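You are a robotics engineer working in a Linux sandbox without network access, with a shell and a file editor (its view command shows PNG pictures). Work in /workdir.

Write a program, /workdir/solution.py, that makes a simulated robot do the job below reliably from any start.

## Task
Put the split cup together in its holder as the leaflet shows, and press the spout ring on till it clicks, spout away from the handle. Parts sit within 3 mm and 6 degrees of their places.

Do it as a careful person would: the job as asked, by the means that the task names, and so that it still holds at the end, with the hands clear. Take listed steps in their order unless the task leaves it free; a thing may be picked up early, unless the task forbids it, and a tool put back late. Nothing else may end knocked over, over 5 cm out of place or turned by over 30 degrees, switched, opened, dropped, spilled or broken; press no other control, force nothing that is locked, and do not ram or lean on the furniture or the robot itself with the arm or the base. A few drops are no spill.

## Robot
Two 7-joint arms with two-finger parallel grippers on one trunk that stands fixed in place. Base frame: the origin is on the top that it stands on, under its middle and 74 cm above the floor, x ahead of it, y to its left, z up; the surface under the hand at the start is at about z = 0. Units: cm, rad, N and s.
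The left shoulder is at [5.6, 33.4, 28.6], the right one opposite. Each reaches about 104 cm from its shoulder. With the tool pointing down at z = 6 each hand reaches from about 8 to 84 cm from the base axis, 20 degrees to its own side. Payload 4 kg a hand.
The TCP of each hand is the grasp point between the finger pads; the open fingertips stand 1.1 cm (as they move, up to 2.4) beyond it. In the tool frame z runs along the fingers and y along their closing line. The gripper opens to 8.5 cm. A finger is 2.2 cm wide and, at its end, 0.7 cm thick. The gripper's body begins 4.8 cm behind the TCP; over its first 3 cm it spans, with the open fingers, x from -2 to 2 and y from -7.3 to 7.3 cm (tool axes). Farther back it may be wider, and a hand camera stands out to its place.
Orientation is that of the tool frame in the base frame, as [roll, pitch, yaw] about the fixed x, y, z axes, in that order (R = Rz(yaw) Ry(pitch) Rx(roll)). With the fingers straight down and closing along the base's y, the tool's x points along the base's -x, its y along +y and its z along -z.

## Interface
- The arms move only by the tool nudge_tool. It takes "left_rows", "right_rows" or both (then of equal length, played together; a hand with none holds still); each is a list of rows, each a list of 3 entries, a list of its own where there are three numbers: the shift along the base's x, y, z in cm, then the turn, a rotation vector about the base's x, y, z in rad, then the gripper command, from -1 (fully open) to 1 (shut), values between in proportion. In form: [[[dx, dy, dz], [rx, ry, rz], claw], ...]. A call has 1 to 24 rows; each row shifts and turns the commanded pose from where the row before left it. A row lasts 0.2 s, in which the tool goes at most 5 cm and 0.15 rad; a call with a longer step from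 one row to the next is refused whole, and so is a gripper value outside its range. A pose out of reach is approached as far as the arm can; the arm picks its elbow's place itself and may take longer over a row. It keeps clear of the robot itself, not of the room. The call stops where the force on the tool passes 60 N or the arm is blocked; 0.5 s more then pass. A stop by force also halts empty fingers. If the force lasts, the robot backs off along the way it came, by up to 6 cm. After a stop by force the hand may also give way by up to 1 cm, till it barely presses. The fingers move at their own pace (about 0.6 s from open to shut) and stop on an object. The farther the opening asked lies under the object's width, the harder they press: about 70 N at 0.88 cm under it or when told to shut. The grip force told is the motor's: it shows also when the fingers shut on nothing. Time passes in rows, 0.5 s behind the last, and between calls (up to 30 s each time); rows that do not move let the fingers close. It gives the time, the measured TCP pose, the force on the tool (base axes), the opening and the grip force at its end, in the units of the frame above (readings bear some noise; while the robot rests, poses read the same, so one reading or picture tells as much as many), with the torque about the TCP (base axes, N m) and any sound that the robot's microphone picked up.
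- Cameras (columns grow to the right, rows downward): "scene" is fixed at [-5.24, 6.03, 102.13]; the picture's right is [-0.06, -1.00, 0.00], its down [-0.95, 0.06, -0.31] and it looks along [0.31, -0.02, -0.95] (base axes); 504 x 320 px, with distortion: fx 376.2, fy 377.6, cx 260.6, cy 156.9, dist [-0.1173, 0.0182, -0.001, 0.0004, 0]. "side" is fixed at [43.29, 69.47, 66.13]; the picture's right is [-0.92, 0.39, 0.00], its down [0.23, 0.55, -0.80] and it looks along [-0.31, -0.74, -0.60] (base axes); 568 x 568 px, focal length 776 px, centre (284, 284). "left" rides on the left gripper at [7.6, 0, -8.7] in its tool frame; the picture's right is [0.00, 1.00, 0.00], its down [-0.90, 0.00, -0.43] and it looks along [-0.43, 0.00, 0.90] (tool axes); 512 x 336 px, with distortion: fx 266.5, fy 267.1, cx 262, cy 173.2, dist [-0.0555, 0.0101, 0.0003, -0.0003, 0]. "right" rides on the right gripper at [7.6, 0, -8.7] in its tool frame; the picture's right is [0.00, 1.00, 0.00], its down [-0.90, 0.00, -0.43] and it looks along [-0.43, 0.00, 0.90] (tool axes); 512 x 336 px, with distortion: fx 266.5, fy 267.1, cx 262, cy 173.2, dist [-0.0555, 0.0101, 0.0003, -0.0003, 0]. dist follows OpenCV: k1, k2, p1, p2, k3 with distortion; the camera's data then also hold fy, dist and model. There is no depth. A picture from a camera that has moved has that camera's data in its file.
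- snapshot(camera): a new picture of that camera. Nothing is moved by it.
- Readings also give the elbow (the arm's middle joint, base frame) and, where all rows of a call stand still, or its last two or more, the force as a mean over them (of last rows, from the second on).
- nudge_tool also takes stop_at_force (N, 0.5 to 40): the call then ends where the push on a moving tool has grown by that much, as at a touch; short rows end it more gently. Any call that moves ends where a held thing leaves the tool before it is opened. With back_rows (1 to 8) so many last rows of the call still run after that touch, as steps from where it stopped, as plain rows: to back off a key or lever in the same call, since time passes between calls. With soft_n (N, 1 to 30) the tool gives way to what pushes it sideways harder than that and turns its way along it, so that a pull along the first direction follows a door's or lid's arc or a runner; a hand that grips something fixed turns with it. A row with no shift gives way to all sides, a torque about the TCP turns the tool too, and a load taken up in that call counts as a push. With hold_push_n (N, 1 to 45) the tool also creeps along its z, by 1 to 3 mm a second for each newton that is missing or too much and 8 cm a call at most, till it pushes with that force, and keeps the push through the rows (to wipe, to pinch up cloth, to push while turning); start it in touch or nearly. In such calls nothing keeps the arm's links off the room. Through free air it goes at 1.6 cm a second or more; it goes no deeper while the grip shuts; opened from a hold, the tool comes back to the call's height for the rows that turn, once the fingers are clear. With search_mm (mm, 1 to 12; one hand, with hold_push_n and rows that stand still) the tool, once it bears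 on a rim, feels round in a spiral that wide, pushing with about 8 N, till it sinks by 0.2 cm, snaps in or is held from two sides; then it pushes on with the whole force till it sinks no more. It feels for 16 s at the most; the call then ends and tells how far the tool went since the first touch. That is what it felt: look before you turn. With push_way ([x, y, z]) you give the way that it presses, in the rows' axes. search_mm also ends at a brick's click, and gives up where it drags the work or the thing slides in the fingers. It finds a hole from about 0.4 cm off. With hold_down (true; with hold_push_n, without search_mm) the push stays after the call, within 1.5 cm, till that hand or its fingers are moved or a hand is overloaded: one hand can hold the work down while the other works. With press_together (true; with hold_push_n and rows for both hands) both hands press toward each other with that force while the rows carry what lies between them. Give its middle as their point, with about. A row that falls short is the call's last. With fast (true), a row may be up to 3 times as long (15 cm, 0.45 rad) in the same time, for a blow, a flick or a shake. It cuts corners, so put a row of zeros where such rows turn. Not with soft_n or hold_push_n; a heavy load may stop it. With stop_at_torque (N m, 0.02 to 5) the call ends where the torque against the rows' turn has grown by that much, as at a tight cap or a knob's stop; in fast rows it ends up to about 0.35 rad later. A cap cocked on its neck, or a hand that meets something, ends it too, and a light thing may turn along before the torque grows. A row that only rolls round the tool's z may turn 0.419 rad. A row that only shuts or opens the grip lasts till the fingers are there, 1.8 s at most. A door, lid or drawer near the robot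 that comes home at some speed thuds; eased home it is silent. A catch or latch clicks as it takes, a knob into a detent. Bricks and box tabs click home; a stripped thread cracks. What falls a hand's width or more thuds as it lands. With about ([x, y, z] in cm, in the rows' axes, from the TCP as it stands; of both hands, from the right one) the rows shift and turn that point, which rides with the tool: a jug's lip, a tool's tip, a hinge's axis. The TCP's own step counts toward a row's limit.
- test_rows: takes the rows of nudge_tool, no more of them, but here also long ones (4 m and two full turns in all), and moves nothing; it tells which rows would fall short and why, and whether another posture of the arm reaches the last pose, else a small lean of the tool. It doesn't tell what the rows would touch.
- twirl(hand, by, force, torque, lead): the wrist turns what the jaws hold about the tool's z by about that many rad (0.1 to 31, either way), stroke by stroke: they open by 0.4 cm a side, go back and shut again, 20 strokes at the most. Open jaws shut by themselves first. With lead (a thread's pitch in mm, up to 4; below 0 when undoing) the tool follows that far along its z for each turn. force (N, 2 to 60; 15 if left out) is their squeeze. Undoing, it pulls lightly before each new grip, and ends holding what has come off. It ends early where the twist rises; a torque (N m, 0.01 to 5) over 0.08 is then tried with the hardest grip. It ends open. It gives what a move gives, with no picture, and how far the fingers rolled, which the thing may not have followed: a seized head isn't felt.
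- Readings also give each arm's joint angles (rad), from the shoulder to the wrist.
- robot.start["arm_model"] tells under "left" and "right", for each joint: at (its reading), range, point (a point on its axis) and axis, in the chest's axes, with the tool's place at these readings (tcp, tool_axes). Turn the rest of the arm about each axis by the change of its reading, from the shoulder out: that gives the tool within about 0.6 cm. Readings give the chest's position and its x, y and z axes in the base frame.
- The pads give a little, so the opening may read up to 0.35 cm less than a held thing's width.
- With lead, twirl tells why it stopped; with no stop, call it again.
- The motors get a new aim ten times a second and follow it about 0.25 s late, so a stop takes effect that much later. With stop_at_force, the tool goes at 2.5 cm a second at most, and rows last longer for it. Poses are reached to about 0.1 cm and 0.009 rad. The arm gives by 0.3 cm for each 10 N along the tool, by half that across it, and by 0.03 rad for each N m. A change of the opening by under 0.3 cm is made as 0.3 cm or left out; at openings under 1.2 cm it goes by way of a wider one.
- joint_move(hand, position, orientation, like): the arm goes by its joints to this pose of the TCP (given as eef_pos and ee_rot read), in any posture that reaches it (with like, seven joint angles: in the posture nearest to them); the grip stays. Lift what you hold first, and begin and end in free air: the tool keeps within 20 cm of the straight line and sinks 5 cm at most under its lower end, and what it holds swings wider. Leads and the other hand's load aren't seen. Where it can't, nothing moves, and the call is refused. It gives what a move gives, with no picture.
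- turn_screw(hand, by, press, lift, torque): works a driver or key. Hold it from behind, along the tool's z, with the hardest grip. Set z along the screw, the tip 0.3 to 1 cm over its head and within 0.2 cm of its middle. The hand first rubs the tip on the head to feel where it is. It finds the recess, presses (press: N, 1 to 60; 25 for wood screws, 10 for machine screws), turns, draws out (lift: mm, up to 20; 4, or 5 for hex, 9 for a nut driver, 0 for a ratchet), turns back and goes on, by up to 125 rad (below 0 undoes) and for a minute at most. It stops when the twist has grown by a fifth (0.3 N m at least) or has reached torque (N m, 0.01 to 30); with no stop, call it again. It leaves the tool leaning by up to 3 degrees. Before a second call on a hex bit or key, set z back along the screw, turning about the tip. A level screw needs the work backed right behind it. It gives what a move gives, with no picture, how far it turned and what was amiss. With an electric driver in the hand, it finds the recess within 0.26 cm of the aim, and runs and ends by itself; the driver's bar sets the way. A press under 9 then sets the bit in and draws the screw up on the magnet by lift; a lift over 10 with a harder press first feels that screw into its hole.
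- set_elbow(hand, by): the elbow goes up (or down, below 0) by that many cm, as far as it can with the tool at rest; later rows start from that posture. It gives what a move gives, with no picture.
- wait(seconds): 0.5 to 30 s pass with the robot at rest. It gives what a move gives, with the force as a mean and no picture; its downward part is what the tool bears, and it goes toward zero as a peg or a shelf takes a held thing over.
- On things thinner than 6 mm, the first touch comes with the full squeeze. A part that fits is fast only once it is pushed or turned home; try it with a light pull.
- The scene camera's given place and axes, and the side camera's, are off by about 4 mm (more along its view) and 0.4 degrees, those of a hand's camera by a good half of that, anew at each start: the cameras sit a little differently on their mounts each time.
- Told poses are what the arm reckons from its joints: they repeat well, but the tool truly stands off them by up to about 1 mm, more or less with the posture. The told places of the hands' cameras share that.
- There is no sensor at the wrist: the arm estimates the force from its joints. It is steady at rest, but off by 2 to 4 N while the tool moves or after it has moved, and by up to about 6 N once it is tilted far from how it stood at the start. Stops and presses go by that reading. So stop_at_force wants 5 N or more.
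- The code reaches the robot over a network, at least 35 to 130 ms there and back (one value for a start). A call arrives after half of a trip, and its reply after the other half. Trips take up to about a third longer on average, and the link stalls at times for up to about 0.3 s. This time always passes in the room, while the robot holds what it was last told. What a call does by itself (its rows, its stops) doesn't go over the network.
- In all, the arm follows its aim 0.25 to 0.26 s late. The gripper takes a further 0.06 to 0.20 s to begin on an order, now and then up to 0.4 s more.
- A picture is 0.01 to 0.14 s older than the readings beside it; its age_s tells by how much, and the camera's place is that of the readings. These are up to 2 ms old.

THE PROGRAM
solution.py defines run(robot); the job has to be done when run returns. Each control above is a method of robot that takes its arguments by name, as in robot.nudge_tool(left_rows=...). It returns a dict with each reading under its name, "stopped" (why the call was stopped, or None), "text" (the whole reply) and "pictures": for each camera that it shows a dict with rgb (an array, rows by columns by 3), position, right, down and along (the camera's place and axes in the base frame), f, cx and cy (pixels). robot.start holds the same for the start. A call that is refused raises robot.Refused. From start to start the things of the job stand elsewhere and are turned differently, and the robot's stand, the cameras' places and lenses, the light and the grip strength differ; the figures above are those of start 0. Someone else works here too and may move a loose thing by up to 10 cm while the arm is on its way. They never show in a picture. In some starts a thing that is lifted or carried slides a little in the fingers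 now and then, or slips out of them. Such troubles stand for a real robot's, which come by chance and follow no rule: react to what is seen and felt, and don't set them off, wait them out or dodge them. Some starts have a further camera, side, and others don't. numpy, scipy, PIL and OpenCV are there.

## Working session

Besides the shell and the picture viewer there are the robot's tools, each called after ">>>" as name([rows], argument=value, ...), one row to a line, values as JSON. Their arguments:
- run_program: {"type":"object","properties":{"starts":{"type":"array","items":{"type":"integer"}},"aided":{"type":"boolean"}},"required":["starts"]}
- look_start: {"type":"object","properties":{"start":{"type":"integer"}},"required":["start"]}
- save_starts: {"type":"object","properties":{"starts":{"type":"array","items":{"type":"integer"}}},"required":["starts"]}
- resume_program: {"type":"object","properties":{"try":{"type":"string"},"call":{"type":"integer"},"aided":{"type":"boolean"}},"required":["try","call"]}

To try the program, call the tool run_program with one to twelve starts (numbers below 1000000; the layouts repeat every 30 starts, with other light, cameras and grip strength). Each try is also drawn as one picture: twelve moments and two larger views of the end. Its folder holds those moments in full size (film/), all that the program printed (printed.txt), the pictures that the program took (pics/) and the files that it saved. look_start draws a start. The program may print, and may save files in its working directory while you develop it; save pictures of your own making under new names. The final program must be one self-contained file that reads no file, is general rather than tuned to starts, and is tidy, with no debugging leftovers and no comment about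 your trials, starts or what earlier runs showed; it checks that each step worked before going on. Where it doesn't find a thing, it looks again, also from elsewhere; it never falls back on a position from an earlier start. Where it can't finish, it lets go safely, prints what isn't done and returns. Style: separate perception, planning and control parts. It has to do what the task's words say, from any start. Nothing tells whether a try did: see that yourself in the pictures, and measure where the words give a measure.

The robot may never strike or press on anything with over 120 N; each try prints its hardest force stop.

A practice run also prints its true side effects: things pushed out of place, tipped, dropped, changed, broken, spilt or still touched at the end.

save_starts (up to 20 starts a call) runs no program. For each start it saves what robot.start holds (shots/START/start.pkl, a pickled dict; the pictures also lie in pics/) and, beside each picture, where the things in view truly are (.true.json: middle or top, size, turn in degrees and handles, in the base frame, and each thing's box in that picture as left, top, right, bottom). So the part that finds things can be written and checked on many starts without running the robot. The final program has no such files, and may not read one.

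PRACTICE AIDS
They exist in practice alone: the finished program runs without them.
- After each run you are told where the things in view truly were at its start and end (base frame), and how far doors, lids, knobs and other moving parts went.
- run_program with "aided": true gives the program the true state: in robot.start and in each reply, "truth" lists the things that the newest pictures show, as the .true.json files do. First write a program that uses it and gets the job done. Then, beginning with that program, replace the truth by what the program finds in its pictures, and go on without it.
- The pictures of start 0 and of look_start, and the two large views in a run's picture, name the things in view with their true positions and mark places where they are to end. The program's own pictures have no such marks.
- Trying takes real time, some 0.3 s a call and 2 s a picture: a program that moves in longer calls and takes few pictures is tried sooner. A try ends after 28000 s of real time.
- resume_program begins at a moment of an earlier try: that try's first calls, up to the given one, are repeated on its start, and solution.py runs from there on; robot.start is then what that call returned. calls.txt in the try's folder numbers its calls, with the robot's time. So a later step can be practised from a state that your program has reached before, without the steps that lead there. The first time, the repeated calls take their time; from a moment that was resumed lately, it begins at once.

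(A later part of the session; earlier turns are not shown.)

```bash
cd /workdir; cat src/f_planning.py
```

```text
# =====================================================================================
# Planning
# =====================================================================================

DOWN = np.diag([-1.0, 1.0, -1.0, 1.0])
WRIST = (0, 0, -31.0)
TWIST_LIMIT, TILT_LIMIT = 2.75, 1.0
CLEAR, ROUTE_ROOM = 3.0, 1.5
FAR_LOOK, NEAR_LOOK, HOVER, BACK_OFF = 10.0, 3.5, 12.5, 6.0


def tool_pose(at, yaw, lean=0.0):
    """Fingers down. At yaw 0 the camera is on the -x side; a lean tips the wrist away from it."""
    return pose(at, (0, 0, yaw)) @ pose(turn=(0, lean, 0)) @ DOWN


def backed(tool, by):
    moved = tool.copy()
    moved[:3, 3] -= by * tool[:3, 2]
    return moved


# Where the hands wait, and the joint angles that either arm should have there.
PARKED = {"left": tool_pose((35, 42, 38), np.pi), "right": tool_pose((35, -42, 38), np.pi)}
PARKED_JOINTS = [-0.3, 0.0, 0.0, 1.6, 0.0, 1.5, 0.3]

OTHER = {"left": "right", "right": "left"}
ELBOW_LIMIT = SIDE_LIMIT - 7

# Two rounds of places from which the hand cameras see the whole table.
STATIONS = [[("right", tool_pose((26, -32, 38), np.pi / 2)), ("right", tool_pose((38, -8, 38), np.pi, 0.2)),
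             ("left", tool_pose((26, 28, 38), -np.pi / 2)), ("left", tool_pose((24, 8, 38), np.pi))],
            [("left", tool_pose((42, 22, 38), np.pi, 0.2)), ("left", tool_pose((16, 10, 38), -np.pi / 2)),
             ("right", tool_pose((42, -26, 38), np.pi, 0.2)), ("right", tool_pose((16, -12, 38), np.pi / 2)),
             ("right", tool_pose((30, 0, 38), np.pi / 2))]]


# --- Ways for a hand. ------------------------------------------------------------------

def heading(tool):
    return np.arctan2(-tool[1, 0] - tool[0, 1], tool[1, 1] - tool[0, 0])


def tilt_of(tool):
    return np.arccos(min(1.0, max(-1.0, -tool[2, 2])))


def heading_and_tilt(tool):
    """A tool's orientation as a turn about the vertical after a tilt about a level axis."""
    yaw = heading(tool)
    return yaw, Rotation.from_matrix((upright(0, 0, -yaw) @ tool @ DOWN)[:3, :3]).as_rotvec()


def bearing(side, tool):
    """Direction of the wrist from its arm's shoulder."""
    x, y, _ = apply(tool, WRIST) - SHOULDERS[side]
    return np.arctan2(y, x)


def twist_of(side, tool):
    """About how far the last joint stands from the middle of its range."""
    return wrap(heading(tool) - bearing(side, tool) + np.pi)


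def turn_for(side, start, twist, goal):
    """The change of heading from start to goal that keeps the last joint within its range."""
    return twist_of(side, goal) - twist + wrap(bearing(side, goal) - bearing(side, start))


def strain(side, tool):
    """Zero for a pose that an arm reaches with ease, infinite for one that it can't or that comes too near
    the other arm, whose upper arm and hand stand upright while it waits."""
    wrist, other = apply(tool, WRIST), OTHER[side]
    reach = np.linalg.norm(wrist - SHOULDERS[side])
    apart = min(np.linalg.norm((wrist - post)[:2]) for post in (SHOULDERS[other], PARKED[other][:3, 3]))
    nearness = max((31 - reach) / 5.5, (reach - 66) / 7, (23 - apart) / 6,
                   (abs(twist_of(side, tool)) - 2) / (TWIST_LIMIT - 2))
    return np.inf if nearness > 1 else max(nearness, 0) ** 2


def effort(side, tool):
    """What it costs an arm, in tilt and strain, to come to a pose along its fingers."""
    tilt = tilt_of(tool)
    if tilt > TILT_LIMIT:
        return np.inf
    return 2 * tilt ** 2 + strain(side, tool) + strain(side, backed(tool, FAR_LOOK))


def between(start, goal, turn=None, step=4.0, swing=0.13):
    """Poses along a straight move, without the first; turn is the change of heading."""
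    (yaw, tilt), (last_yaw, last_tilt) = heading_and_tilt(start), heading_and_tilt(goal)
    turn = wrap(last_yaw - yaw) if turn is None else turn
    shift = goal[:3, 3] - start[:3, 3]
    angle = np.hypot(turn, np.linalg.norm(last_tilt - tilt) * 1.2)
    count = max(1, int(np.ceil(max(np.linalg.norm(shift) / step, angle / swing))))
    return [pose(start[:3, 3] + share * shift, (yaw + share * turn) * UP)
            @ pose(turn=tilt + share * (last_tilt - tilt)) @ DOWN
            for share in np.arange(1, count + 1) / count]


def gap(body, other):
    """Room between two bodies, up to CLEAR."""
    relative = inverse(other.frame) @ body.frame
    return min(other.shape.nearest(apply(relative, body.shape.feelers), CLEAR),
               body.shape.nearest(apply(inverse(relative), other.shape.feelers), CLEAR))


def room_for(load, tool, obstacles):
    """Least room between the obstacles or the table and the load, whose poses are in the tool frame."""
    room = CLEAR
    for carried in load:
        body = Body(carried.shape, tool @ carried.frame)
        corners = apply(body.frame, body.shape.corners)
        low, high = corners.min(0) - CLEAR, corners.max(0) + CLEAR
        room = min(room, corners[:, 2].min())
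        for other in obstacles:
            theirs = apply(other.frame, other.shape.corners)
            if np.all(theirs.min(0) < high) and np.all(theirs.max(0) > low):
                room = min(room, gap(body, other))
    return room


def empty_hand(opening):
    return [Body(gripper(opening), np.eye(4))]


def round_shoulder(side, path, step):
    """The path, bent outward where it would bring the wrist too near its shoulder."""
    offsets = np.array([apply(tool, WRIST) for tool in path]) - SHOULDERS[side]
    least = min(29.0, *np.linalg.norm(offsets[[0, -1]], axis=1))
    lacks = np.sqrt(np.maximum(least ** 2 - offsets[:, 2] ** 2, 0)) - np.linalg.norm(offsets[:, :2], axis=1)
    bent = [shifted(tool, max(lack, 0) * way) for tool, lack, way in zip(path, lacks, unit(offsets * (1, 1, 0)))]
    return [tool for a, b in zip(bent, bent[1:]) for tool in between(a, b, step=step + 0.9, swing=0.145)]


def gate(side, tool):
    """The pose on an arm's own side of the table from which it goes to its parking place by the joints."""
    home = PARKED[side]
    return shifted(home, (np.clip(tool[1, 3] / home[1, 3], 0.35, 1.0) - 1) * home[1, 3] * Y)


def set_back(wall, load, ends):
    """No height clears a wall, so a way may come as near to it as its ends do."""
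    room = min(room_for(load, at_height(tool, 50), [wall]) for tool in ends)
    return wall._replace(frame=wall.frame @ pose(max(0, ROUTE_ROOM + 0.2 - room) * X))


def routes(side, start, twist, goal, load, obstacles, step):
    """Ways, in legs, from start to goal that keep clear of the obstacles: level ones first, then sloping
    ones, then those on which the fingers are set upright."""
    turn = turn_for(side, start, twist, goal)
    obstacles = [set_back(body, load, (start, goal)) if body.shape is WALL else body for body in obstacles]
    obstacles.append(Body(gripper(FULL_OPENING), PARKED[OTHER[side]]))
    ends = min(room_for(load, start, obstacles), room_for(load, goal, obstacles))
    low, high = sorted((start[2, 3], goal[2, 3]))
    heights = [high + rise for rise in (0, 4, 8, 13, 19, 26, 34) if high + rise < 50]
    heights[2:2] = np.arange(high - 6, low - 5, -6)
    tilted = max(tilt_of(start), tilt_of(goal)) > 0.1
    for straighten, height in product((False, True)[:1 + tilted], heights):
        first, last = (at_height(tool, max(height, tool[2, 3])) for tool in (start, goal))
        a, b = (tool_pose(tool[:3, 3], heading(tool)) if straighten else tool for tool in (first, last))
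        across = between(a, b, turn, step)
        across = between(first, a) + across + between(b, last) if straighten else across
        across = round_shoulder(side, [first] + across, step)
        if any(room_for(load, tool, obstacles) < ROUTE_ROOM for tool in [first] + across):
            continue
        rise, fall = (between(a, b, 0, step) if abs(a[2, 3] - b[2, 3]) > 0.01 else []
                      for a, b in ((start, first), (last, goal)))
        if all(room_for(load, tool, obstacles) >= min(ends, 1.0) - 0.3 for tool in rise + fall):
            yield [leg for leg in (rise, across, fall) if leg]


def outward(side, points):
    """How far points lie to an arm's own side."""
    return points[..., 1] * np.sign(SHOULDERS[side][1])


def sure_steps(side, start, elbow, path):
    """For how many steps of a path the elbow stays within its limit. It moves about as fast as the wrist,
    but may swing round while the arm is folded tight."""
    wrists = np.array([apply(tool, WRIST) for tool in [start] + path])
    folded = np.linalg.norm(wrists[1:] - SHOULDERS[side], axis=1) < 34
    strides = np.maximum(1.2 * np.linalg.norm(np.diff(wrists, axis=0), axis=1), 7 * folded)
    farthest = np.minimum(outward(side, elbow) + np.cumsum(strides), outward(side, wrists[1:]) + 33)
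    return max(1, np.argmax(np.append(farthest, np.inf) > ELBOW_LIMIT))


def way_out(start, load, obstacles, length):
    """Where to go from a tight place: straight up, unless back along the fingers is clearer."""
    ends = shifted(start, length * UP), backed(start, length)
    up, back = (min(room_for(load, tool, obstacles) for tool in between(start, end, 0, 1.0)[2:]) for end in ends)
    return ends[1] if up < min(back, 1.0) - 0.1 and back > 0.2 else ends[0]


def climbs(side, start, load, obstacles):
    """Short straight paths out of a place from which no route leads, those upward and homeward first."""
    ways = unit(np.array([way for way in product((-1, 0, 1), (-1, 0, 1), (0, 1)) if any(way)], float))
    homeward = unit(PARKED[side][:3, 3] - start[:3, 3])
    least = min(room_for(load, start, obstacles), 1.0) - 0.3
    for way in sorted(ways, key=lambda way: -(2 * way[2] + way @ homeward)):
        path = between(start, shifted(start, 8 * way), 0, 1.0)
        if all(room_for(load, tool, obstacles) > least for tool in path):
            yield path


# --- Grips. ----------------------------------------------------------------------------

# tool is the tool's pose in the part's frame; width is the part's between the pads. From that
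# pose the open fingers feel their way on by up to feel, until they touch what the part lies on.
Grip = namedtuple("Grip", "tool width opening cost feel", defaults=(0.0, 0.0))
LEANS = np.linspace(-0.8, 0.8, 9)
LET_GO = 1.0


def swung(way, axis, angle):
    return Rotation.from_rotvec(angle * axis).apply(way)


def pinches(point, way, across, depth, width, *more):
    """Grips, with the camera on either side, that come along way, close along across and whose
    fingertips reach by depth past the point."""
    grips = []
    for closing in (across, -across):
        tool = pose(point)
        tool[:3, :3] = np.column_stack([np.cross(closing, way), closing, way])
        grips.append(Grip(backed(tool, fingertip(width) - depth), width, *more))
    return grips


def skims(point, down, across, lean, width, opening, cost):
    """Grips of a part lying with the direction down on a top, which the fingertips touch at the point."""
    way = swung(down, across, lean)
    along_tip = swung(way, across, np.sign(lean) * np.pi / 2) * abs(np.sign(lean))
    slant = 1 / np.cos(lean)
    return pinches(point + 1.1 * along_tip, way, across, -0.45 * slant, width, opening, cost, 0.85 * slant)


def divider_grips(width):
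    """Grips that suit the cup, by the edges of the tab, and further ones for moving the divider."""
    final, others = [], []
    for lean in LEANS[4:]:
        final += pinches((0, 0, 8.25 + 0.4 * lean), swung(-UP, Y, lean), Y, 0.55, TAB_WIDTH, 4.2)
    for lean in (0.7, 0.8, 0.9):
        final += skims((0.15, 0, 8.6), X, Y, lean, TAB_WIDTH, 4.2, 0.5)
    for lean in (-0.8, -0.4, 0, 0.4, 0.8):
        others += skims((0.15, 0, 8.9 - 0.4 * abs(lean)), X, Y, lean, TAB_WIDTH, 4.2, 0.5)
        for y in np.array([-1, 1]) * max(2.7, width / 2 - 1.3):
            others += skims((0.15, y, DIVIDER_BODY / 2), X, UP, lean, DIVIDER_BODY, FULL_OPENING, 0.7)
        if width < DIVIDER_BODY:
            for z in (1.5, 3.75, 6.0):
                others += skims((0.15, 0, z), X, Y, lean, width, FULL_OPENING, 0.3)
        for y, z in [(y, z) for y in (-1, 0, 1) for z in (-1, 0, 1) if y or z]:
            point = (0, y * (width / 2 - 0.9), 8.6 if (y, z) == (0, 1) else 3.75 + 2.85 * z)
            others += pinches(point, swung(unit(-y * Y - z * UP), X, lean), X, 0.7, 0.3, 2.2)
    return final, others


def handle_grips():
    """Grips that suit the rail, across the loop, and further ones for moving the handle."""
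    final, others = [], []
    for opening in (4.0, 2.8):
        for lean in LEANS:
            final += pinches((0, 0.7 + 0.6 * abs(lean), 4.2), swung(-UP, X, lean), X, 2.4 - abs(lean),
                             1.45, opening, (4 - opening) / 3)
        for lean in (-0.7, -0.35, 0):
            others += pinches((0, 1.2, 2.4), swung(-Y, X, lean), X, 1.0, 1.45, opening, (4 - opening) / 3)
    for lean in LEANS:
        others += pinches((0, 0, 3.6), swung(-UP, Y, lean), Y, 1.6 - 0.6 * abs(lean), 4.38, 6.2)
        others += pinches((0, -1.6, 4.0), swung(-UP, X, lean), X, 1.0, 2.2, 3.8, 0.3)
    for lean in LEANS[::2]:
        for across, width in ((Y, 4.38), (UP, HANDLE_TOP)):
            others += skims((0.6, 0, 2.4), X, across, lean, width, width + 1.8, 0.2)
    return final, others


def ring_grips():
    """Grips of the collar's wall."""
    final = []
    for angle in np.linspace(-2.4, 2.4, 13):
        out = swung(Y, UP, angle)
        for lean in LEANS[1:-1]:
            final += pinches(4.48 * out + (1.8 + 0.7 * abs(lean)) * UP, swung(-UP, out, lean), out, 0.6,
                             0.4, 2.2, 0.3 * abs(angle))
    return final, []


def with_twins(kind, grips):
    return [grip._replace(tool=twin @ grip.tool) for grip in grips for twin in kind.twins]


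_GRIPS = {**{kind: divider_grips(DIVIDER_WIDTHS[kind.colour]) for kind in DIVIDERS},
          HANDLE: handle_grips(), RING: ring_grips()}
FINAL_GRIPS = {kind: with_twins(kind, final) for kind, (final, _) in _GRIPS.items()}
ALL_GRIPS = {kind: with_twins(kind, final + others) for kind, (final, others) in _GRIPS.items()}


def centred(held, grip):
    """A part's pose in the tool after the closing fingers have pushed it between them."""
    planned = inverse(grip.tool)
    turn = turn_between(planned, held) * (0, 1, 0)
    shift = apply(held, grip.tool[:3, 3]) * (1, 0, 1)
    return pose(shift, turn) @ planned


# --- Plans: which hand takes which part how, and where to. -----------------------------

Plan = namedtuple("Plan", "cost side part grip goal")


def direct_plans(part, goal):
    """Plans that bring a part to its goal in one grip, rated by the arm's effort alone."""
    found = []
    for grip in FINAL_GRIPS[part.kind]:
        for side in SHOULDERS:
            cost = grip.cost + effort(side, part.where @ grip.tool)
            if np.isfinite(cost):
                found += [Plan(cost + effort(side, end @ grip.tool), side, part, grip, end)
                          for end in (goal @ twin for twin in part.kind.twins)]
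    return [plan for plan in found if np.isfinite(plan.cost)]


def openness(spots, obstacles):
    """How good spots on the table are: with room round them, and in easy reach of both hands."""
    spots = np.asarray(spots) * (1, 1, 0) + UP
    room = np.min([body.shape.distance(apply(inverse(body.frame), spots)) for body in obstacles], 0)
    reach = np.linalg.norm(spots[:, None, :2] - np.array(list(SHOULDERS.values()))[:, :2], axis=2)
    return np.minimum(room, 11) - 0.4 * np.maximum(28 - reach.min(1), 0) - 0.06 * np.maximum(reach.max(1) - 55, 0)


def free_spots(obstacles, count):
    """(cost, spot) pairs for the most open spots on the table."""
    spots = np.array([(x, y, 0.0) for x in range(14, 54, 2) for y in range(-44, 45, 2)])
    best = best_distinct(zip(openness(spots, obstacles), spots), count, lambda a, b: np.linalg.norm(a - b) < 14)
    return [(0.5 * (best[0][0] - merit), spot) for merit, spot in best]


def resting_places(scene, part, goal):
    """(cost, pose) pairs for a part on free places of the table; the cost is that of going on from there."""
    places, obstacles = [], scene.bodies(part)
    for cost, (x, y, _) in free_spots(obstacles, 3):
        for down in part.kind.downs:
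            for rest in turned(part.kind.shape.resting(down), step=np.pi / 4):
                there = Part(part.kind, ON_TABLE, shifted(rest, (x, y, 0)))
                onward = next(clear_plans(direct_plans(there, goal), obstacles), None)
                places.append((cost + (onward.cost if onward else 10.0), there.where))
    return places


def put_downs(side, part, grip, places):
    """Plans to lay a held part on one of the places, or as near to its attitude as the hand can tilt."""
    found = []
    for cost, rest in places:
        tool = rest @ grip.tool
        excess = max(0.0, tilt_of(tool) - 0.85)
        if excess < 0.8:
            if excess:
                tipped = nudged(tool, np.concatenate([np.zeros(3), excess * unit(turn_onto(tool[:3, 2], -UP))]))
                rest = part.kind.shape.raised(tipped @ inverse(grip.tool), 0)
                tool = rest @ grip.tool
            lift = max(0.0, -gripper(grip.width).underside(tool)) * UP
            found.append(Plan(cost + 7 * excess + effort(side, tool), side, part, grip, shifted(rest, lift)))
    return [plan for plan in found if np.isfinite(plan.cost)]


def staging_plans(part, places):
    """Plans that bring a part to a place from which it can be taken anew."""
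    found = []
    for grip in ALL_GRIPS[part.kind]:
        for side in SHOULDERS:
            cost = grip.cost + effort(side, part.where @ grip.tool)
            if np.isfinite(cost):
                best = sorted(put_downs(side, part, grip, places), key=lambda plan: plan.cost)[:4]
                found += [plan._replace(cost=plan.cost + cost) for plan in best]
    return found


def can_be_taken(part, obstacles):
    return any(min(effort(side, part.where @ grip.tool) for side in SHOULDERS) < 2
               and pick_cost(part, grip, obstacles, 0.6) < np.inf for grip in ALL_GRIPS[part.kind])


def slides(part, obstacles):
    """(cost, shift) pairs that bring a part to where a grip has room, or at least toward the open."""
    shape, lengths, found = part.kind.shape, np.arange(1.5, 16, 1.5), []
    middle, lifted = apply(part.where, shape.middle), shifted(part.where, 0.6 * UP)
    for way in revolve([(1, 0)], np.arange(24) * np.pi / 12):
        shifts = lengths[:, None] * way
        gaps = [min(gap(Body(shape, shifted(lifted, shift)), other) for other in obstacles) for shift in shifts]
        squeeze = np.maximum.accumulate(np.maximum(np.negative(gaps), 0))
        gains = openness(middle + shifts, obstacles) - openness([middle], obstacles)
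        costs = np.where(squeeze < 0.75, 5 * squeeze + 0.15 * lengths - gains, np.inf)
        found += [(costs[n], gains[n], shifts[n]) for n in np.argsort(costs)[::2] if np.isfinite(costs[n])]
    rated = []
    for cost, gain, shift in sorted(found, key=lambda row: row[0])[:30]:
        freed = can_be_taken(Part(part.kind, ON_TABLE, shifted(part.where, shift)), obstacles)
        if freed or gain > 0.5:
            rated.append((cost + 4 * (not freed), shift))
    return sorted(rated, key=lambda pair: pair[0])[:8]


def drag_plans(part, obstacles):
    """Plans to pull a part that no grip reaches into the open, with shut fingertips pressed on its top."""
    shape, back, ways = part.kind.shape, inverse(part.where), slides(part, obstacles)
    middle, found = apply(part.where, shape.middle), []
    for offset in np.array([(x, y, 0) for x in (-2, 0, 2) for y in (-2, 0, 2)]):
        above = middle + offset + 20 * UP
        depth = shape.first_hit(apply(back, above), apply(back, [above - UP]))[0]
        for yaw, lean in product(np.arange(12) * np.pi / 6, (0, -0.45, 0.45)) if np.isfinite(depth) else []:
            tool = backed(tool_pose(above - (depth - 0.7 - 1.1 * abs(lean)) * UP, yaw, lean), fingertip(0))
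            grip = Grip(back @ tool, 0.0, 0.0, 0.3 * np.linalg.norm(offset))
            for side, (cost, shift) in product(SHOULDERS, ways):
                cost += grip.cost + effort(side, tool) + strain(side, shifted(tool, shift))
                found.append(Plan(cost, side, part, grip, shifted(part.where, shift)))
    return [plan for plan in found if np.isfinite(plan.cost)]


def pick_cost(part, grip, obstacles, least=0.25):
    """What it costs, in tight room and poor sight, to take a part with this grip."""
    tool, room = part.where @ grip.tool, CLEAR
    for by in (0, NEAR_LOOK / 2, NEAR_LOOK, FAR_LOOK):
        room = min(room, room_for(empty_hand(grip.opening), backed(tool, by), obstacles))
        if room < least:
            return np.inf
    alike = [apply(inverse(tool), body.frame[:3, 3]) for body in obstacles if body.colour == part.kind.colour]
    blends = any(-5 < x < 0 and abs(y) < 3 for x, y, _ in alike)
    return 2 * max(0, 1.3 - room) + 0.5 * blends


def has_room_to_end(plan, obstacles):
    """A drag needs room all along its way; a part held by its very edge may be let go a little high."""
    grip = plan.grip
    end = shifted(plan.goal @ grip.tool, (0.3 + grip.feel / 2) * UP)
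    tools = [end, backed(end, BACK_OFF)] if grip.width else between(plan.part.where @ grip.tool, end, step=1.5)
    return all(room_for(empty_hand(grip.width + LET_GO), tool, obstacles) > 0.1 for tool in tools)


def clear_plans(candidates, bodies, tried=()):
    """The plans that have room at both ends, the best first; tried lists the (side, tool pose) of earlier picks."""
    queue = sorted((plan.cost, n, False, plan) for n, plan in enumerate(candidates))
    picks = {}
    while queue:
        cost, n, checked, plan = heapq.heappop(queue)
        if checked:
            yield plan._replace(cost=cost)
            continue
        obstacles = [body for body in bodies if body.frame is not plan.part.where]
        key = plan.part, id(plan.grip)
        if key not in picks:
            picks[key] = pick_cost(plan.part, plan.grip, obstacles)
        if np.isfinite(picks[key]) and has_room_to_end(plan, obstacles):
            tool = plan.part.where @ plan.grip.tool
            repeats = sum(side == plan.side and np.all(np.less(gap_between(tool, other), (3, 0.3)))
                          for side, other in tried)
            if repeats < 3:
                heapq.heappush(queue, (cost + picks[key] + 1.5 * repeats, n, True, plan))


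def plan_paths(plan, start, twist):
    """The legs of a plan in outline, for asking the arm whether it reaches along them."""
    pick, put = plan.part.where @ plan.grip.tool, plan.goal @ plan.grip.tool
    look, level = backed(pick, FAR_LOOK), plan.part.kind.shape.raised(plan.goal, HOVER + 2) @ plan.grip.tool
    lifted, high = at_height(pick, level[2, 3]), at_height(look, max(look[2, 3], start[2, 3] - 12))

    def across(a, twist, b):
        return round_shoulder(plan.side, [a] + between(a, b, turn_for(plan.side, a, twist, b)), 4.0)

    return [across(start, twist, high), [look, pick, lifted],
            across(lifted, twist_of(plan.side, lifted), level), [put]]


# --- Poses for looking and pressing. ---------------------------------------------------

def over_cup(side, cup, twist):
    """A pose from which the hand's camera sees the cup and its holder from close by."""
    tool = tool_pose(apply(cup, (0, 0, 20)), 0)
    return tool_pose(tool[:3, 3], bearing(side, tool) + np.pi + twist)


def round_point(point, obstacles):
    """(side, tool pose) pairs from which the hand cameras see a point on the table from three sides."""
    stations = []
    for yaw in (0, 2.1, 4.2):
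        tools = [(abs(skew) + (height - back) / 10, upright(*point[:2], yaw + skew) @ tool_pose((-back, 0, height), 0))
                 for skew in (0, 0.6, -0.6) for height in (22, 30) for back in (8, 0)]
        rated = sorted(((cost + 2 * strain(side, tool), side, tool) for cost, tool in tools for side in SHOULDERS),
                       key=lambda row: row[0])
        stations += islice(((side, tool) for cost, side, tool in rated if np.isfinite(cost)
                            and room_for(empty_hand(FULL_OPENING), tool, obstacles) > 2), 1)
    return sorted(stations, key=lambda station: (station[0], twist_of(*station)))


def press_poses(scene, ring):
    """(side, tool pose in the cup) pairs with a fingertip on the collar at either side, the best first."""
    height = RING_RESTS + RING_TOP + fingertip(FULL_OPENING)
    tools = [tool_pose((0, 0, height), yaw + skew) for yaw in (np.pi / 2, -np.pi / 2) for skew in (0, 0.6, -0.6)]
    rated = [(strain(side, scene.cup @ tool) + 0.5 * abs(tool[0, 0]), side, tool)
             for side in SHOULDERS for tool in tools
             if room_for(empty_hand(FULL_OPENING), scene.cup @ tool, scene.bodies(ring)) > 0.3]
    return [(side, tool) for cost, side, tool in sorted(rated, key=lambda row: row[0]) if np.isfinite(cost)]
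```

```bash
cd /workdir; cat src/e_scene.py dev/hooks.py; cat dev/elb.py dev/lg.sh
```

```text
# --- What is known about the table. ----------------------------------------------------

# How far the cup may seem to shift and turn between views, and a part in the tool's axes.
CUP_PLAY = (0.08, 0.08, 0.08, 0.002, 0.002, 0.004)
GRIP_PLAY = (0.2, 0.08, 0.5, 0.02, 0.06, 0.05)

# Ways in which a part may have moved in the fingers: how far down, and round the closing line.
SLIDES = [(0, 0), (0.7, 0), (1.4, 0), (0, 0.12), (0, -0.12), (0, 0.25), (0, -0.25)]


@dataclass(eq=False)
class Part:
    """play tells how the part stands; where is None while it is in a hand or has not been found,
    and near is then a point near which it got lost."""
    kind: Kind
    play: tuple
    where: np.ndarray = None
    placed: bool = False
    near: np.ndarray = None

    def lose(self, near=None):
        self.near = near if self.where is None else self.where[:3, 3]
        self.where, self.play, self.placed = None, ASKEW, False


class Scene:
    def __init__(self):
        self.leaflet = self.cup = self.rack = None
        self.parts = [Part(kind, IN_RACK if kind in DIVIDERS else ON_TABLE) for kind, _ in STEPS]

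    def bodies(self, *without):
        """All that is known to stand about, but for the given parts and shapes."""
        things = [Body(LEAFLET, self.leaflet), Body(HOLDER, self.cup, "wood"), Body(CUP, self.cup),
                  Body(RACK, self.rack, "wood")]
        if self.leaflet is not None:
            things.append(Body(WALL, pose(apply(self.leaflet, LEAFLET.corners)[:, 0].max() * X)))
        things += [Body(part.kind.shape, part.where, part.kind.colour)
                   for part in self.parts if part not in without]
        return ROBOT + SIDES + [body for body in things if body.frame is not None and body.shape not in without]

    def loose(self, kind=None):
        return [part for part in self.parts if not part.placed and kind in (None, part.kind)]

    def find_parts(self, views):
        """Find the rack, the dividers in it and the parts that rest on the table; others count as lost."""
        rack = find_rack(views, self.bodies(RACK, *self.loose()))
        self.rack = self.rack if rack is None else rack
        for kind in DIVIDERS if self.rack is not None else []:
            parts = sorted(self.loose(kind), key=lambda part: part.play is not IN_RACK)
            for part, (merit, frame) in zip(parts, find_racked(views, self.rack, kind) if parts else []):
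                if merit > (0.12 if part.play is IN_RACK else 0.45):
                    part.where, part.play = frame, IN_RACK
                elif part.play is IN_RACK:
                    part.lose()
        for part in reversed(self.loose()):
            if part.play is not IN_RACK:
                merit, frame = self._search(part, views) if part.play is ON_TABLE else (0, None)
                if merit < 0.3:
                    part.lose(part.near)
                else:
                    part.where = frame

    def _search(self, part, views, near=None):
        """Look for a part that rests as it did, but may have been shifted and turned."""
        kind = part.kind
        rest = np.eye(4) if part.where is None else shifted(part.where, part.where[:3, 3] * (-1, -1, 0))
        found = find_resting(views, kind.shape, kind.colour, turned(rest), self.bodies(part), near)
        return fit_part(kind, views, found[0][1], ON_TABLE, self.bodies(part)) if found else (0.0, None)

    def find_lost(self, part, views, point, goal=None):
        """Look for a part at its goal, then near a point, lying any way round; False if it is not there."""
        kind, others = part.kind, self.bodies(part)
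        fits = [] if goal is None else [(*fit_part(kind, views, goal, IN_CUP, others), ASKEW)]
        if fits: log("ATGOAL", round(float(fits[0][0]), 2), vec(inverse(goal) @ fits[0][1]))  # DEV
        if not fits or fits[0][0] < 0.55:
            frame = find_fallen(views, kind, point, others)
            rest = settled(kind, frame)
            frame, play = (frame, ASKEW) if rest is None else (rest, ON_TABLE)
            fits.append((*fit_part(kind, views, frame, play, others), play))
        merit, frame, play = max(fits, key=lambda fit: fit[0])
        log("FOUND", kind.name, round(float(merit), 2), vec(frame), "flat" if play is ON_TABLE else "askew")  # DEV
        if merit > 0.4:
            part.where, part.play = frame, play
        return merit > 0.4

    def follow_part(self, part, view, search):
        """Bring a part's pose up to date from a close view; False if it is not seen there."""
        fits = [fit_part(part.kind, [view], part.where, part.play, self.bodies(part))]
        if search and part.play is ON_TABLE and fits[0][0] < 0.6:
            fits.append(self._search(part, [view], part.where[:3, 3]))
        merit, frame = max(fits, key=lambda pair: pair[0])
        log("FOLLOW", part.kind.name, [round(float(m), 2) for m, _ in fits], vec(frame), "was", vec(part.where))  # DEV
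        if merit > 0.33:
            part.where = frame
        return merit > 0.33

    def sight_held(self, view, cup, kind, held, opening):
        """One view of a held part over the cup: the cup's pose, the part's pose in the tool, whether
        the holder stands where it should, and whether the part was seen."""
        pivot = pose((0, 0, fingertip(opening) - 0.6))
        others = self.bodies(HOLDER) + [Body(kind.shape, view.tool @ held)]
        rim_others = [body for body in others if body.shape is not CUP]
        models = [Outline(HOLDER, "wood", others), Rim(rim_others),
                  Outline(kind.shape, kind.colour, self.bodies(CUP))]

        def place(x):
            moved = cup @ pose(x[:3], x[3:6])
            slid = view.tool @ pivot @ pose(x[6:9], x[9:]) @ inverse(pivot) @ held
            return [(moved, view.camera), (moved, view.camera), (slid, view.camera)]

        fit = None
        for slide, swing in SLIDES:
            start = np.concatenate([np.zeros(6), -slide * view.tool[2, :3], swing * Y])
            other = Fit([(model, view) for model in models], place, CUP_PLAY + GRIP_PLAY, start=start)
            if fit is None or other.support[2] > fit.support[2] + 0.03:
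                fit = other
            if fit.support[2] > 0.8:
                break
        log("AIM", vec(inverse(fit.places[0][0]) @ fit.places[2][0]), "x", fit.x, fit.support.round(2), fit.count, slide, swing)  # DEV
        in_place = fit.expected[0] < 40 or fit.support[:2].max() > 0.3
        return fit.places[0][0], inverse(view.tool) @ fit.places[2][0], in_place, fit.support[2] > 0.33

    def sight_ring(self, ring, view, frame):
        """How far the ring lies beside this pose on the cup, or None if it is not seen there."""
        merit, seen = fit_part(RING, [view], frame, IN_CUP, self.bodies(ring, CUP))
        log("RING", round(merit, 2), vec(inverse(frame) @ seen))  # DEV
        return np.clip(seen[:3, 3] - frame[:3, 3], -0.25, 0.25) * (1, 1, 0) if merit > 0.33 else None

    def sight_placed(self, part, view, frame):
        """Whether the view shows a part at this pose on the cup."""
        others = self.bodies(part, CUP) + [Body(CUP_WALL, self.cup)]
        share = view.shows(Body(part.kind.shape, frame, part.kind.colour), others)
        log("PLACED", part.kind.name, round(share, 2))  # DEV
        return share > 0.55


# ---- development hooks ----
import pickle as _pk, time as _tm
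np.set_printoptions(precision=3, suppress=True, linewidth=200)
_F = []
def log(*a):
    if not _F: _F.append(open("log.txt", "w"))
    _F[0].write(" ".join(str(x) for x in a) + "\n"); _F[0].flush()
_call = Link.call
_N = [0]; _P = [0]
def _logged(self, name, **kw):
    r = _call(self, name, **kw)
    _N[0] += 1
    if name == "nudge_tool":
        side = "left" if "left_rows" in kw else "right"
        rows = kw[side + "_rows"]
        opts = {k: v for k, v in kw.items() if not k.endswith("_rows")}
        extra = [l for l in r["text"].splitlines() if not l.startswith(("left_", "right_", "chest", "time_s", "truth", "stops so far")) and "joints allow" not in l]
        log(f"   #{_N[0]} t{r['time_s']} {side} n{len(rows)} d{np.sum([x[0] for x in rows],0).round(2)} g{rows[-1][2]:.2f} {opts or ''} -> {r[side+'_eef_pos']} {r[side+'_ee_rot']} F{r[side+'_force']} T{r[side+'_torque']} w{r[side+'_width']} q{np.round(r[side+'_joint angles'],1).tolist()} e{np.round(r[side+'_elbow']).astype(int).tolist()}", extra or "")
    elif name in ("joint_move", "set_elbow"):
        side = kw["hand"]
        log(f"   #{_N[0]} t{r['time_s']} {side} {'JOINTMOVE' if name == 'joint_move' else 'SETELBOW'} -> {r[side+'_eef_pos']} {r[side+'_ee_rot']} q{np.round(r[side+'_joint angles'],1).tolist()} e{np.round(r[side+'_elbow']).astype(int).tolist()}", [l for l in r["text"].splitlines() if not l.startswith(("left_", "right_", "chest", "time_s", "truth"))])
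    elif name == "test_rows":
        if "fall short" in r["text"]: log(f"   #{_N[0]} test", r["text"][:200])
    else:
        _P[0] += name == "snapshot"
        log(f"   #{_N[0]} {name} {kw} pic {_P[0]}")
    return r
Link.call = _logged
def vec(T): return np.concatenate([T[:3, 3], np.degrees(Rotation.from_matrix(T[:3, :3]).as_rotvec())]).round(2)
import re,sys,glob
lim=int(sys.argv[2]) if len(sys.argv)>2 else 52
for f in sorted(glob.glob(f'/workdir/runs/{sys.argv[1]}*/log.txt')):
    prev={}; run=f.split('/')[-2]
    for l in open(f):
        m=re.search(r'(left|right) .*-> \[([^\]]*)\] .* q\[([^\]]*)\] e\[([^\]]*)\]',l)
        if not m: continue
        s=m[1]; p=[round(float(x)) for x in m[2].split(',')]; q=[float(x) for x in m[3].split(',')]; e=[int(x) for x in m[4].split(',')]
        if e[1]<=-lim or e[1]>=lim+8: print(run,s,prev.get(s),'->',p,q[:3],e)
        prev[s]=(p,q[:3],e)
#!/bin/bash
grep -v '^   #' /workdir/runs/$1/log.txt | cut -c1-${2:-230}
```

```bash
cd /workdir; for r in 030_start140 030_start230; do echo == $r; grep -n -E "JOINTMOVE|TROUBLE|PARKFAIL" runs/$r/log.txt | sed -e 's/\[.stops so far.*//' | cut -c1-230 | head -70; done
```

```text
== 030_start140
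5:   #6 t11.4 left JOINTMOVE -> [34.99, 41.96, 38.0] [3.142, -0.004, -0.002] q[-0.2, -0.0, 0.1, 1.7, 0.0, 1.5, 0.3] e[5, 33, 71] []
8:   #10 t21.4 right JOINTMOVE -> [35.01, -42.06, 37.99] [-3.14, 0.002, 0.002] q[-0.2, -0.0, 0.1, 1.7, 0.0, 1.5, 0.3] e[5, -33, 71] []
48:   #63 t99.9 right JOINTMOVE -> [35.01, -42.04, 38.05] [-3.134, 0.002, -0.003] q[-0.1, -0.0, 0.2, 1.7, 0.0, 1.5, 0.3] e[5, -33, 71] []
51:TROUBLE the left hand has no way to [ 15.6 -12.6  16.9]
60:TROUBLE joint_move was refused: it found no way there; nothing moved
62:TROUBLE joint_move was refused: it found no way there; nothing moved
64:   #81 t138.8 left JOINTMOVE -> [35.0, 41.97, 38.0] [-3.141, 0.003, -0.002] q[-0.4, -0.0, -0.1, 1.6, 0.0, 1.5, 0.3] e[5, 33, 71] []
69:   #88 t152.0 right JOINTMOVE -> [34.98, -42.02, 37.99] [3.14, 0.002, 0.002] q[-0.1, -0.0, 0.2, 1.7, 0.0, 1.5, 0.3] e[5, -33, 71] []
73:   #95 t165.4 left JOINTMOVE -> [35.01, 42.1, 38.03] [3.14, -0.003, -0.002] q[-0.5, -0.0, -0.2, 1.6, -0.0, 1.5, 0.3] e[5, 33, 71] []
82:   #109 t186.9 right JOINTMOVE -> [34.99, -42.0, 38.03] [3.138, 0.004, 0.0] q[-0.2, -0.0, 0.1, 1.7, 0.0, 1.5, 0.3] e[5, -33, 71] []
86:   #116 t201.6 right JOINTMOVE -> [34.97, -41.98, 37.95] [-3.14, -0.004, 0.002] q[-0.0, -0.0, 0.3, 1.7, 0.0, 1.5, 0.3] e[5, -34, 71] []
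96:   #132 t233.7 left JOINTMOVE -> [35.02, 42.05, 38.02] [3.141, 0.002, 0.0] q[-0.3, -0.0, 0.0, 1.6, 0.0, 1.5, 0.3] e[5, 33, 71] []
123:   #169 t285.1 right JOINTMOVE -> [34.98, -42.04, 38.04] [3.141, 0.002, 0.002] q[-0.4, -0.0, -0.1, 1.6, -0.0, 1.5, 0.3] e[5, -33, 71] []
127:   #176 t297.3 left JOINTMOVE -> [35.05, 41.99, 38.01] [-3.138, -0.002, -0.002] q[-0.4, -0.0, -0.1, 1.6, 0.0, 1.5, 0.3] e[5, 33, 71] []
132:   #185 t314.0 right JOINTMOVE -> [34.97, -41.97, 37.99] [3.141, 0.002, 0.004] q[-0.5, -0.0, -0.2, 1.6, -0.0, 1.5, 0.3] e[5, -33, 71] []
197:   #272 t442.5 right JOINTMOVE -> [34.97, -41.99, 37.98] [3.14, -0.002, 0.0] q[-0.3, -0.0, 0.0, 1.7, 0.0, 1.5, 0.3] e[5, -33, 71] []
202:   #281 t460.4 left JOINTMOVE -> [35.01, 42.06, 38.06] [3.14, 0.004, -0.003] q[-0.4, -0.0, -0.1, 1.6, -0.0, 1.5, 0.3] e[5, 33, 71] []
225:TROUBLE joint_move was refused: it found no way there; nothing moved
230:TROUBLE joint_move was refused: it found no way there; nothing moved
233:TROUBLE joint_move was refused: it found no way there; nothing moved
236:TROUBLE joint_move was refused: it found no way there; nothing moved
239:   #324 t543.6 right JOINTMOVE -> [35.05, -41.98, 38.03] [3.14, 0.0, 0.005] q[-0.2, -0.0, 0.1, 1.7, 0.0, 1.5, 0.3] e[5, -33, 71] []
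267:   #362 t604.5 right JOINTMOVE -> [35.02, -41.99, 37.97] [3.14, 0.002, 0.002] q[-0.8, -0.0, -0.5, 1.6, -0.0, 1.5, 0.3] e[5, -33, 71] []
270:   #367 t619.1 left JOINTMOVE -> [35.01, 42.01, 38.05] [-3.142, -0.005, 0.0] q[-0.7, -0.0, -0.4, 1.6, -0.0, 1.5, 0.3] e[5, 33, 71] []
276:   #378 t641.1 left JOINTMOVE -> [34.97, 42.01, 37.97] [-3.138, 0.0, 0.0] q[-0.5, -0.0, -0.2, 1.6, 0.0, 1.5, 0.3] e[5, 33, 71] []
281:   #387 t658.9 right JOINTMOVE -> [34.99, -41.94, 38.08] [-3.142, 0.002, 0.004] q[-0.5, -0.0, -0.2, 1.6, -0.0, 1.5, 0.3] e[5, -33, 71] []
289:   #399 t680.1 right JOINTMOVE -> [34.96, -42.02, 37.98] [-3.14, -0.002, 0.002] q[-0.7, -0.0, -0.4, 1.6, -0.0, 1.5, 0.3] e[5, -33, 71] []
293:   #406 t694.5 left JOINTMOVE -> [35.01, 42.01, 37.98] [-3.14, -0.002, 0.0] q[-0.2, -0.0, 0.1, 1.7, 0.0, 1.5, 0.3] e[5, 33, 71] []
298:   #413 t713.5 right JOINTMOVE -> [35.04, -41.97, 37.97] [3.138, -0.002, 0.002] q[-0.4, -0.0, -0.0, 1.6, 0.0, 1.5, 0.3] e[5, -33, 71] []
314:   #433 t748.9 right JOINTMOVE -> [34.95, -41.98, 37.95] [-3.14, -0.002, -0.003] q[-0.4, -0.0, -0.1, 1.6, -0.0, 1.5, 0.3] e[5, -33, 71] []
322:   #445 t770.8 left JOINTMOVE -> [34.98, 41.99, 37.99] [-3.138, 0.0, 0.0] q[-0.6, -0.0, -0.3, 1.6, -0.0, 1.5, 0.3] e[5, 33, 71] []
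329:   #457 t794.0 right JOINTMOVE -> [35.08, -41.95, 38.04] [-3.14, 0.002, -0.004] q[-0.4, -0.0, -0.1, 1.6, -0.0, 1.5, 0.3] e[5, -33, 71] []
338:   #471 t816.6 right JOINTMOVE -> [34.97, -42.01, 38.0] [-3.14, -0.002, -0.002] q[-0.3, -0.0, 0.0, 1.7, -0.0, 1.5, 0.3] e[5, -33, 71] []
345:   #482 t839.9 left JOINTMOVE -> [35.01, 42.03, 38.04] [3.138, -0.002, 0.007] q[-0.3, -0.0, 0.0, 1.6, -0.0, 1.5, 0.3] e[5, 33, 71] []
351:   #491 t857.1 right JOINTMOVE -> [35.03, -42.05, 38.05] [-3.14, 0.004, -0.003] q[-0.4, -0.0, -0.1, 1.6, -0.0, 1.5, 0.3] e[5, -33, 71] []
365:TROUBLE joint_move was refused: it found no way there; nothing moved
367:TROUBLE joint_move was refused: it found no way there; nothing moved
369:TROUBLE joint_move was refused: it found no way there; nothing moved
371:   #516 t918.2 right JOINTMOVE -> [35.03, -42.01, 38.05] [3.141, -0.002, -0.002] q[-0.4, -0.0, -0.1, 1.6, -0.0, 1.5, 0.3] e[5, -33, 71] []
378:   #527 t946.0 right JOINTMOVE -> [35.0, -42.05, 38.03] [-3.14, 0.0, -0.002] q[-0.6, -0.0, -0.3, 1.6, -0.0, 1.5, 0.3] e[5, -33, 71] []
393:   #549 t984.2 right JOINTMOVE -> [35.03, -42.01, 38.01] [-3.136, -0.004, 0.004] q[-0.2, -0.0, 0.1, 1.7, -0.0, 1.5, 0.3] e[5, -33, 71] []
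== 030_start230
5:   #6 t10.2 left JOINTMOVE -> [34.97, 41.99, 37.95] [-3.142, -0.001, 0.002] q[0.0, -0.0, 0.3, 1.7, 0.0, 1.5, 0.3] e[5, 34, 71] []
8:   #10 t21.0 right JOINTMOVE -> [35.03, -42.06, 38.0] [3.141, 0.0, -0.003] q[-0.1, -0.0, 0.2, 1.7, 0.0, 1.5, 0.3] e[5, -33, 71] []
27:   #38 t85.0 right JOINTMOVE -> [34.96, -42.0, 37.98] [3.14, 0.003, 0.002] q[-0.5, -0.0, -0.2, 1.6, 0.0, 1.5, 0.3] e[5, -33, 71] []
31:   #45 t97.9 left JOINTMOVE -> [35.01, 41.96, 37.98] [-3.138, 0.0, -0.002] q[-0.3, -0.0, 0.0, 1.7, 0.0, 1.5, 0.3] e[5, 33, 71] []
48:   #67 t133.0 right JOINTMOVE -> [35.05, -42.01, 38.02] [3.138, -0.003, -0.002] q[-0.6, -0.0, -0.3, 1.6, -0.0, 1.5, 0.3] e[5, -33, 71] []
51:   #72 t146.0 right JOINTMOVE -> [34.96, -42.01, 37.98] [-3.14, -0.006, 0.0] q[-0.6, -0.0, -0.3, 1.6, -0.0, 1.5, 0.3] e[5, -33, 71] []
58:   #83 t170.2 right JOINTMOVE -> [35.0, -42.02, 38.06] [-3.14, -0.002, 0.0] q[-0.6, -0.0, -0.3, 1.6, -0.0, 1.5, 0.3] e[5, -33, 71] []
62:   #90 t184.4 right JOINTMOVE -> [34.98, -42.03, 37.95] [-3.14, -0.002, -0.004] q[-0.6, -0.0, -0.3, 1.6, -0.0, 1.5, 0.3] e[5, -33, 71] []
71:   #102 t202.4 right JOINTMOVE -> [35.03, -42.04, 37.96] [-3.142, 0.0, 0.0] q[-0.7, -0.0, -0.4, 1.6, -0.0, 1.5, 0.3] e[5, -33, 71] []
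78:   #113 t220.2 left JOINTMOVE -> [34.96, 42.04, 37.97] [3.142, -0.002, 0.0] q[-0.1, -0.0, 0.2, 1.7, 0.0, 1.5, 0.3] e[5, 33, 71] []
87:   #126 t242.3 right JOINTMOVE -> [35.0, -41.99, 37.99] [-3.138, 0.002, -0.002] q[-0.3, -0.0, 0.0, 1.6, -0.0, 1.5, 0.3] e[5, -33, 71] []
97:   #140 t267.0 left JOINTMOVE -> [35.01, 41.97, 38.0] [-3.14, 0.0, -0.002] q[-0.2, -0.0, 0.1, 1.7, 0.0, 1.5, 0.3] e[5, 33, 71] []
103:   #149 t296.4 right JOINTMOVE -> [35.03, -42.01, 37.97] [3.142, -0.002, -0.001] q[-0.7, -0.0, -0.4, 1.6, -0.0, 1.5, 0.3] e[5, -33, 71] []
108:   #156 t305.2 right JOINTMOVE -> [35.04, -42.05, 37.99] [-3.138, 0.003, 0.002] q[-0.6, -0.0, -0.3, 1.6, -0.0, 1.5, 0.3] e[5, -33, 71] []
112:   #163 t318.3 left JOINTMOVE -> [35.01, 42.04, 37.97] [-3.138, 0.002, -0.002] q[-0.2, -0.0, 0.1, 1.7, 0.0, 1.5, 0.3] e[5, 33, 71] []
117:   #172 t335.8 right JOINTMOVE -> [34.97, -41.99, 37.97] [3.138, -0.003, 0.002] q[-0.6, -0.0, -0.2, 1.6, -0.0, 1.5, 0.3] e[5, -33, 71] []
125:   #184 t357.6 left JOINTMOVE -> [35.04, 42.06, 38.02] [3.14, -0.001, 0.0] q[-0.2, -0.0, 0.2, 1.7, 0.0, 1.5, 0.3] e[5, 33, 71] []
129:   #191 t369.1 right JOINTMOVE -> [34.99, -42.02, 38.09] [3.14, 0.002, 0.0] q[-0.5, -0.0, -0.2, 1.6, -0.0, 1.5, 0.3] e[5, -33, 71] []
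133:   #198 t382.1 left JOINTMOVE -> [35.05, 42.03, 38.02] [-3.138, 0.0, -0.002] q[-0.4, -0.0, -0.1, 1.6, 0.0, 1.5, 0.3] e[5, 33, 71] []
152:   #227 t437.4 right JOINTMOVE -> [35.03, -42.04, 38.06] [-3.14, 0.003, 0.003] q[-0.4, -0.0, -0.1, 1.6, -0.0, 1.5, 0.3] e[5, -33, 71] []
160:   #239 t457.3 right JOINTMOVE -> [34.95, -42.04, 37.95] [-3.14, -0.005, -0.005] q[-0.2, -0.0, 0.1, 1.7, 0.0, 1.5, 0.3] e[5, -33, 71] []
163:   #244 t470.3 left JOINTMOVE -> [35.02, 41.99, 38.06] [-3.141, 0.002, 0.002] q[-0.5, -0.0, -0.2, 1.6, -0.0, 1.5, 0.3] e[5, 33, 71] []
168:   #252 t485.5 left JOINTMOVE -> [35.01, 42.02, 38.04] [3.139, -0.004, -0.003] q[-0.0, -0.0, 0.3, 1.7, 0.0, 1.5, 0.3] e[5, 34, 71] []
195:   #290 t559.5 right JOINTMOVE -> [34.92, -42.01, 38.01] [-3.138, -0.003, -0.003] q[-0.1, -0.0, 0.2, 1.7, 0.0, 1.5, 0.3] e[5, -33, 71] []
203:   #301 t585.7 right JOINTMOVE -> [34.94, -42.03, 38.01] [3.138, -0.004, 0.002] q[-0.2, -0.0, 0.1, 1.7, 0.0, 1.5, 0.3] e[5, -33, 71] []
209:   #311 t606.2 right JOINTMOVE -> [35.04, -42.02, 37.98] [3.14, 0.002, -0.002] q[-0.3, -0.0, 0.0, 1.6, 0.0, 1.5, 0.3] e[5, -33, 71] []
213:   #318 t618.9 left JOINTMOVE -> [34.96, 42.05, 37.98] [3.14, 0.0, 0.0] q[-0.1, -0.0, 0.2, 1.7, 0.0, 1.5, 0.3] e[5, 33, 71] []
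218:   #327 t634.5 right JOINTMOVE -> [34.93, -41.99, 38.01] [3.138, 0.003, 0.0] q[-0.5, -0.0, -0.2, 1.6, 0.0, 1.5, 0.3] e[5, -33, 71] []
224:   #336 t657.8 right JOINTMOVE -> [34.98, -42.01, 38.01] [3.142, -0.003, 0.0] q[-0.6, -0.0, -0.3, 1.6, -0.0, 1.5, 0.3] e[5, -33, 71] []
267:   #390 t738.2 right JOINTMOVE -> [35.03, -41.92, 37.98] [3.14, -0.004, 0.002] q[-0.5, -0.0, -0.2, 1.6, -0.0, 1.5, 0.3] e[5, -33, 71] []
270:   #395 t748.5 left JOINTMOVE -> [35.05, 41.98, 37.98] [-3.141, 0.0, 0.0] q[-0.0, -0.0, 0.3, 1.7, 0.0, 1.5, 0.3] e[5, 34, 71] []
275:   #403 t766.4 right JOINTMOVE -> [34.98, -42.03, 37.96] [3.138, 0.004, 0.002] q[-0.4, -0.0, -0.1, 1.6, 0.0, 1.5, 0.3] e[5, -33, 71] []
279:   #410 t780.4 left JOINTMOVE -> [34.94, 41.98, 38.02] [3.141, 0.0, 0.002] q[-0.1, -0.0, 0.2, 1.7, 0.0, 1.5, 0.3] e[5, 33, 71] []
285:   #420 t799.5 right JOINTMOVE -> [34.98, -41.97, 38.03] [3.14, -0.004, 0.003] q[-0.5, -0.0, -0.2, 1.6, -0.0, 1.5, 0.3] e[5, -33, 71] []
303:TROUBLE the right hand did not arrive: out of reach
306:TROUBLE joint_move was refused: it found no way there; nothing moved
311:TROUBLE joint_move was refused: it found no way there; nothing moved
314:TROUBLE joint_move was refused: it found no way there; nothing moved
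317:   #455 t860.6 right JOINTMOVE -> [34.96, -41.91, 38.03] [3.138, -0.002, 0.003] q[-0.4, -0.0, -0.1, 1.6, 0.0, 1.5, 0.3] e[5, -33, 71] []
321:   #462 t874.3 right JOINTMOVE -> [34.96, -41.92, 38.0] [3.138, 0.002, -0.003] q[-0.6, -0.0, -0.3, 1.6, -0.0, 1.5, 0.3] e[5, -33, 71] []
333:   #478 t896.8 right JOINTMOVE -> [35.04, -42.06, 38.01] [-3.138, -0.004, 0.0] q[-0.7, -0.0, -0.3, 1.6, -0.0, 1.5, 0.3] e[5, -33, 71] []
340:   #488 t921.4 left JOINTMOVE -> [34.99, 42.01, 38.0] [-3.14, -0.002, 0.005] q[-0.1, -0.0, 0.2, 1.7, 0.0, 1.5, 0.3] e[5, 33, 71] []
346:   #498 t941.1 left JOINTMOVE -> [34.99, 42.02, 37.96] [3.14, -0.002, 0.002] q[-0.2, -0.0, 0.1, 1.7, 0.0, 1.5, 0.3] e[5, 33, 71] []
351:   #505 t958.8 right JOINTMOVE -> [34.94, -42.04, 37.99] [3.14, -0.002, 0.002] q[-0.3, -0.0, 0.0, 1.7, 0.0, 1.5, 0.3] e[5, -33, 71] []
352:TROUBLE the left hand has no way to [ 41.4 -39.4  18.8]
355:   #510 t969.8 left JOINTMOVE -> [35.0, 42.03, 37.99] [-3.14, 0.002, 0.005] q[-0.7, -0.0, -0.3, 1.6, -0.0, 1.5, 0.3] e[5, 33, 71] []
360:   #517 t979.6 left JOINTMOVE -> [35.03, 42.01, 38.04] [3.139, -0.004, -0.001] q[-0.6, -0.0, -0.3, 1.6, -0.0, 1.5, 0.3] e[5, 33, 71] []
366:   #527 t1011.4 right JOINTMOVE -> [34.99, -41.9, 37.99] [3.138, -0.002, 0.0] q[-0.2, -0.0, 0.1, 1.7, 0.0, 1.5, 0.3] e[5, -33, 71] []
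376:   #543 t1049.5 left JOINTMOVE -> [35.0, 42.04, 37.97] [3.142, 0.002, 0.0] q[-0.2, -0.0, 0.1, 1.7, 0.0, 1.5, 0.3] e[5, 33, 71] []
381:   #552 t1065.5 right JOINTMOVE -> [35.05, -41.95, 38.0] [3.14, -0.002, 0.003] q[-0.4, -0.0, -0.1, 1.6, -0.0, 1.5, 0.3] e[5, -33, 71] []
388:   #563 t1090.1 left JOINTMOVE -> [34.98, 42.02, 37.96] [-3.14, -0.004, 0.002] q[-0.2, -0.0, 0.1, 1.7, 0.0, 1.5, 0.3] e[5, 33, 71] []
397:   #576 t1105.9 right JOINTMOVE -> [35.08, -42.07, 38.04] [-3.14, 0.003, 0.002] q[-0.5, -0.0, -0.2, 1.6, -0.0, 1.5, 0.3] e[5, -33, 71] []
401:   #583 t1119.5 left JOINTMOVE -> [35.05, 42.02, 38.01] [-3.14, 0.002, -0.003] q[-0.3, -0.0, 0.0, 1.6, 0.0, 1.5, 0.3] e[5, 33, 71] []
406:   #592 t1136.8 right JOINTMOVE -> [35.01, -42.02, 38.06] [-3.14, -0.001, 0.004] q[-0.5, -0.0, -0.2, 1.6, -0.0, 1.5, 0.3] e[5, -33, 71] []
415:   #605 t1155.6 right JOINTMOVE -> [35.04, -41.96, 38.0] [3.14, 0.004, 0.004] q[-0.5, -0.0, -0.2, 1.6, 0.0, 1.5, 0.3] e[5, -33, 71] []
419:   #612 t1178.0 left JOINTMOVE -> [35.04, 42.02, 37.99] [3.136, -0.002, -0.004] q[-0.5, -0.0, -0.2, 1.6, -0.0, 1.5, 0.3] e[5, 33, 71] []
```

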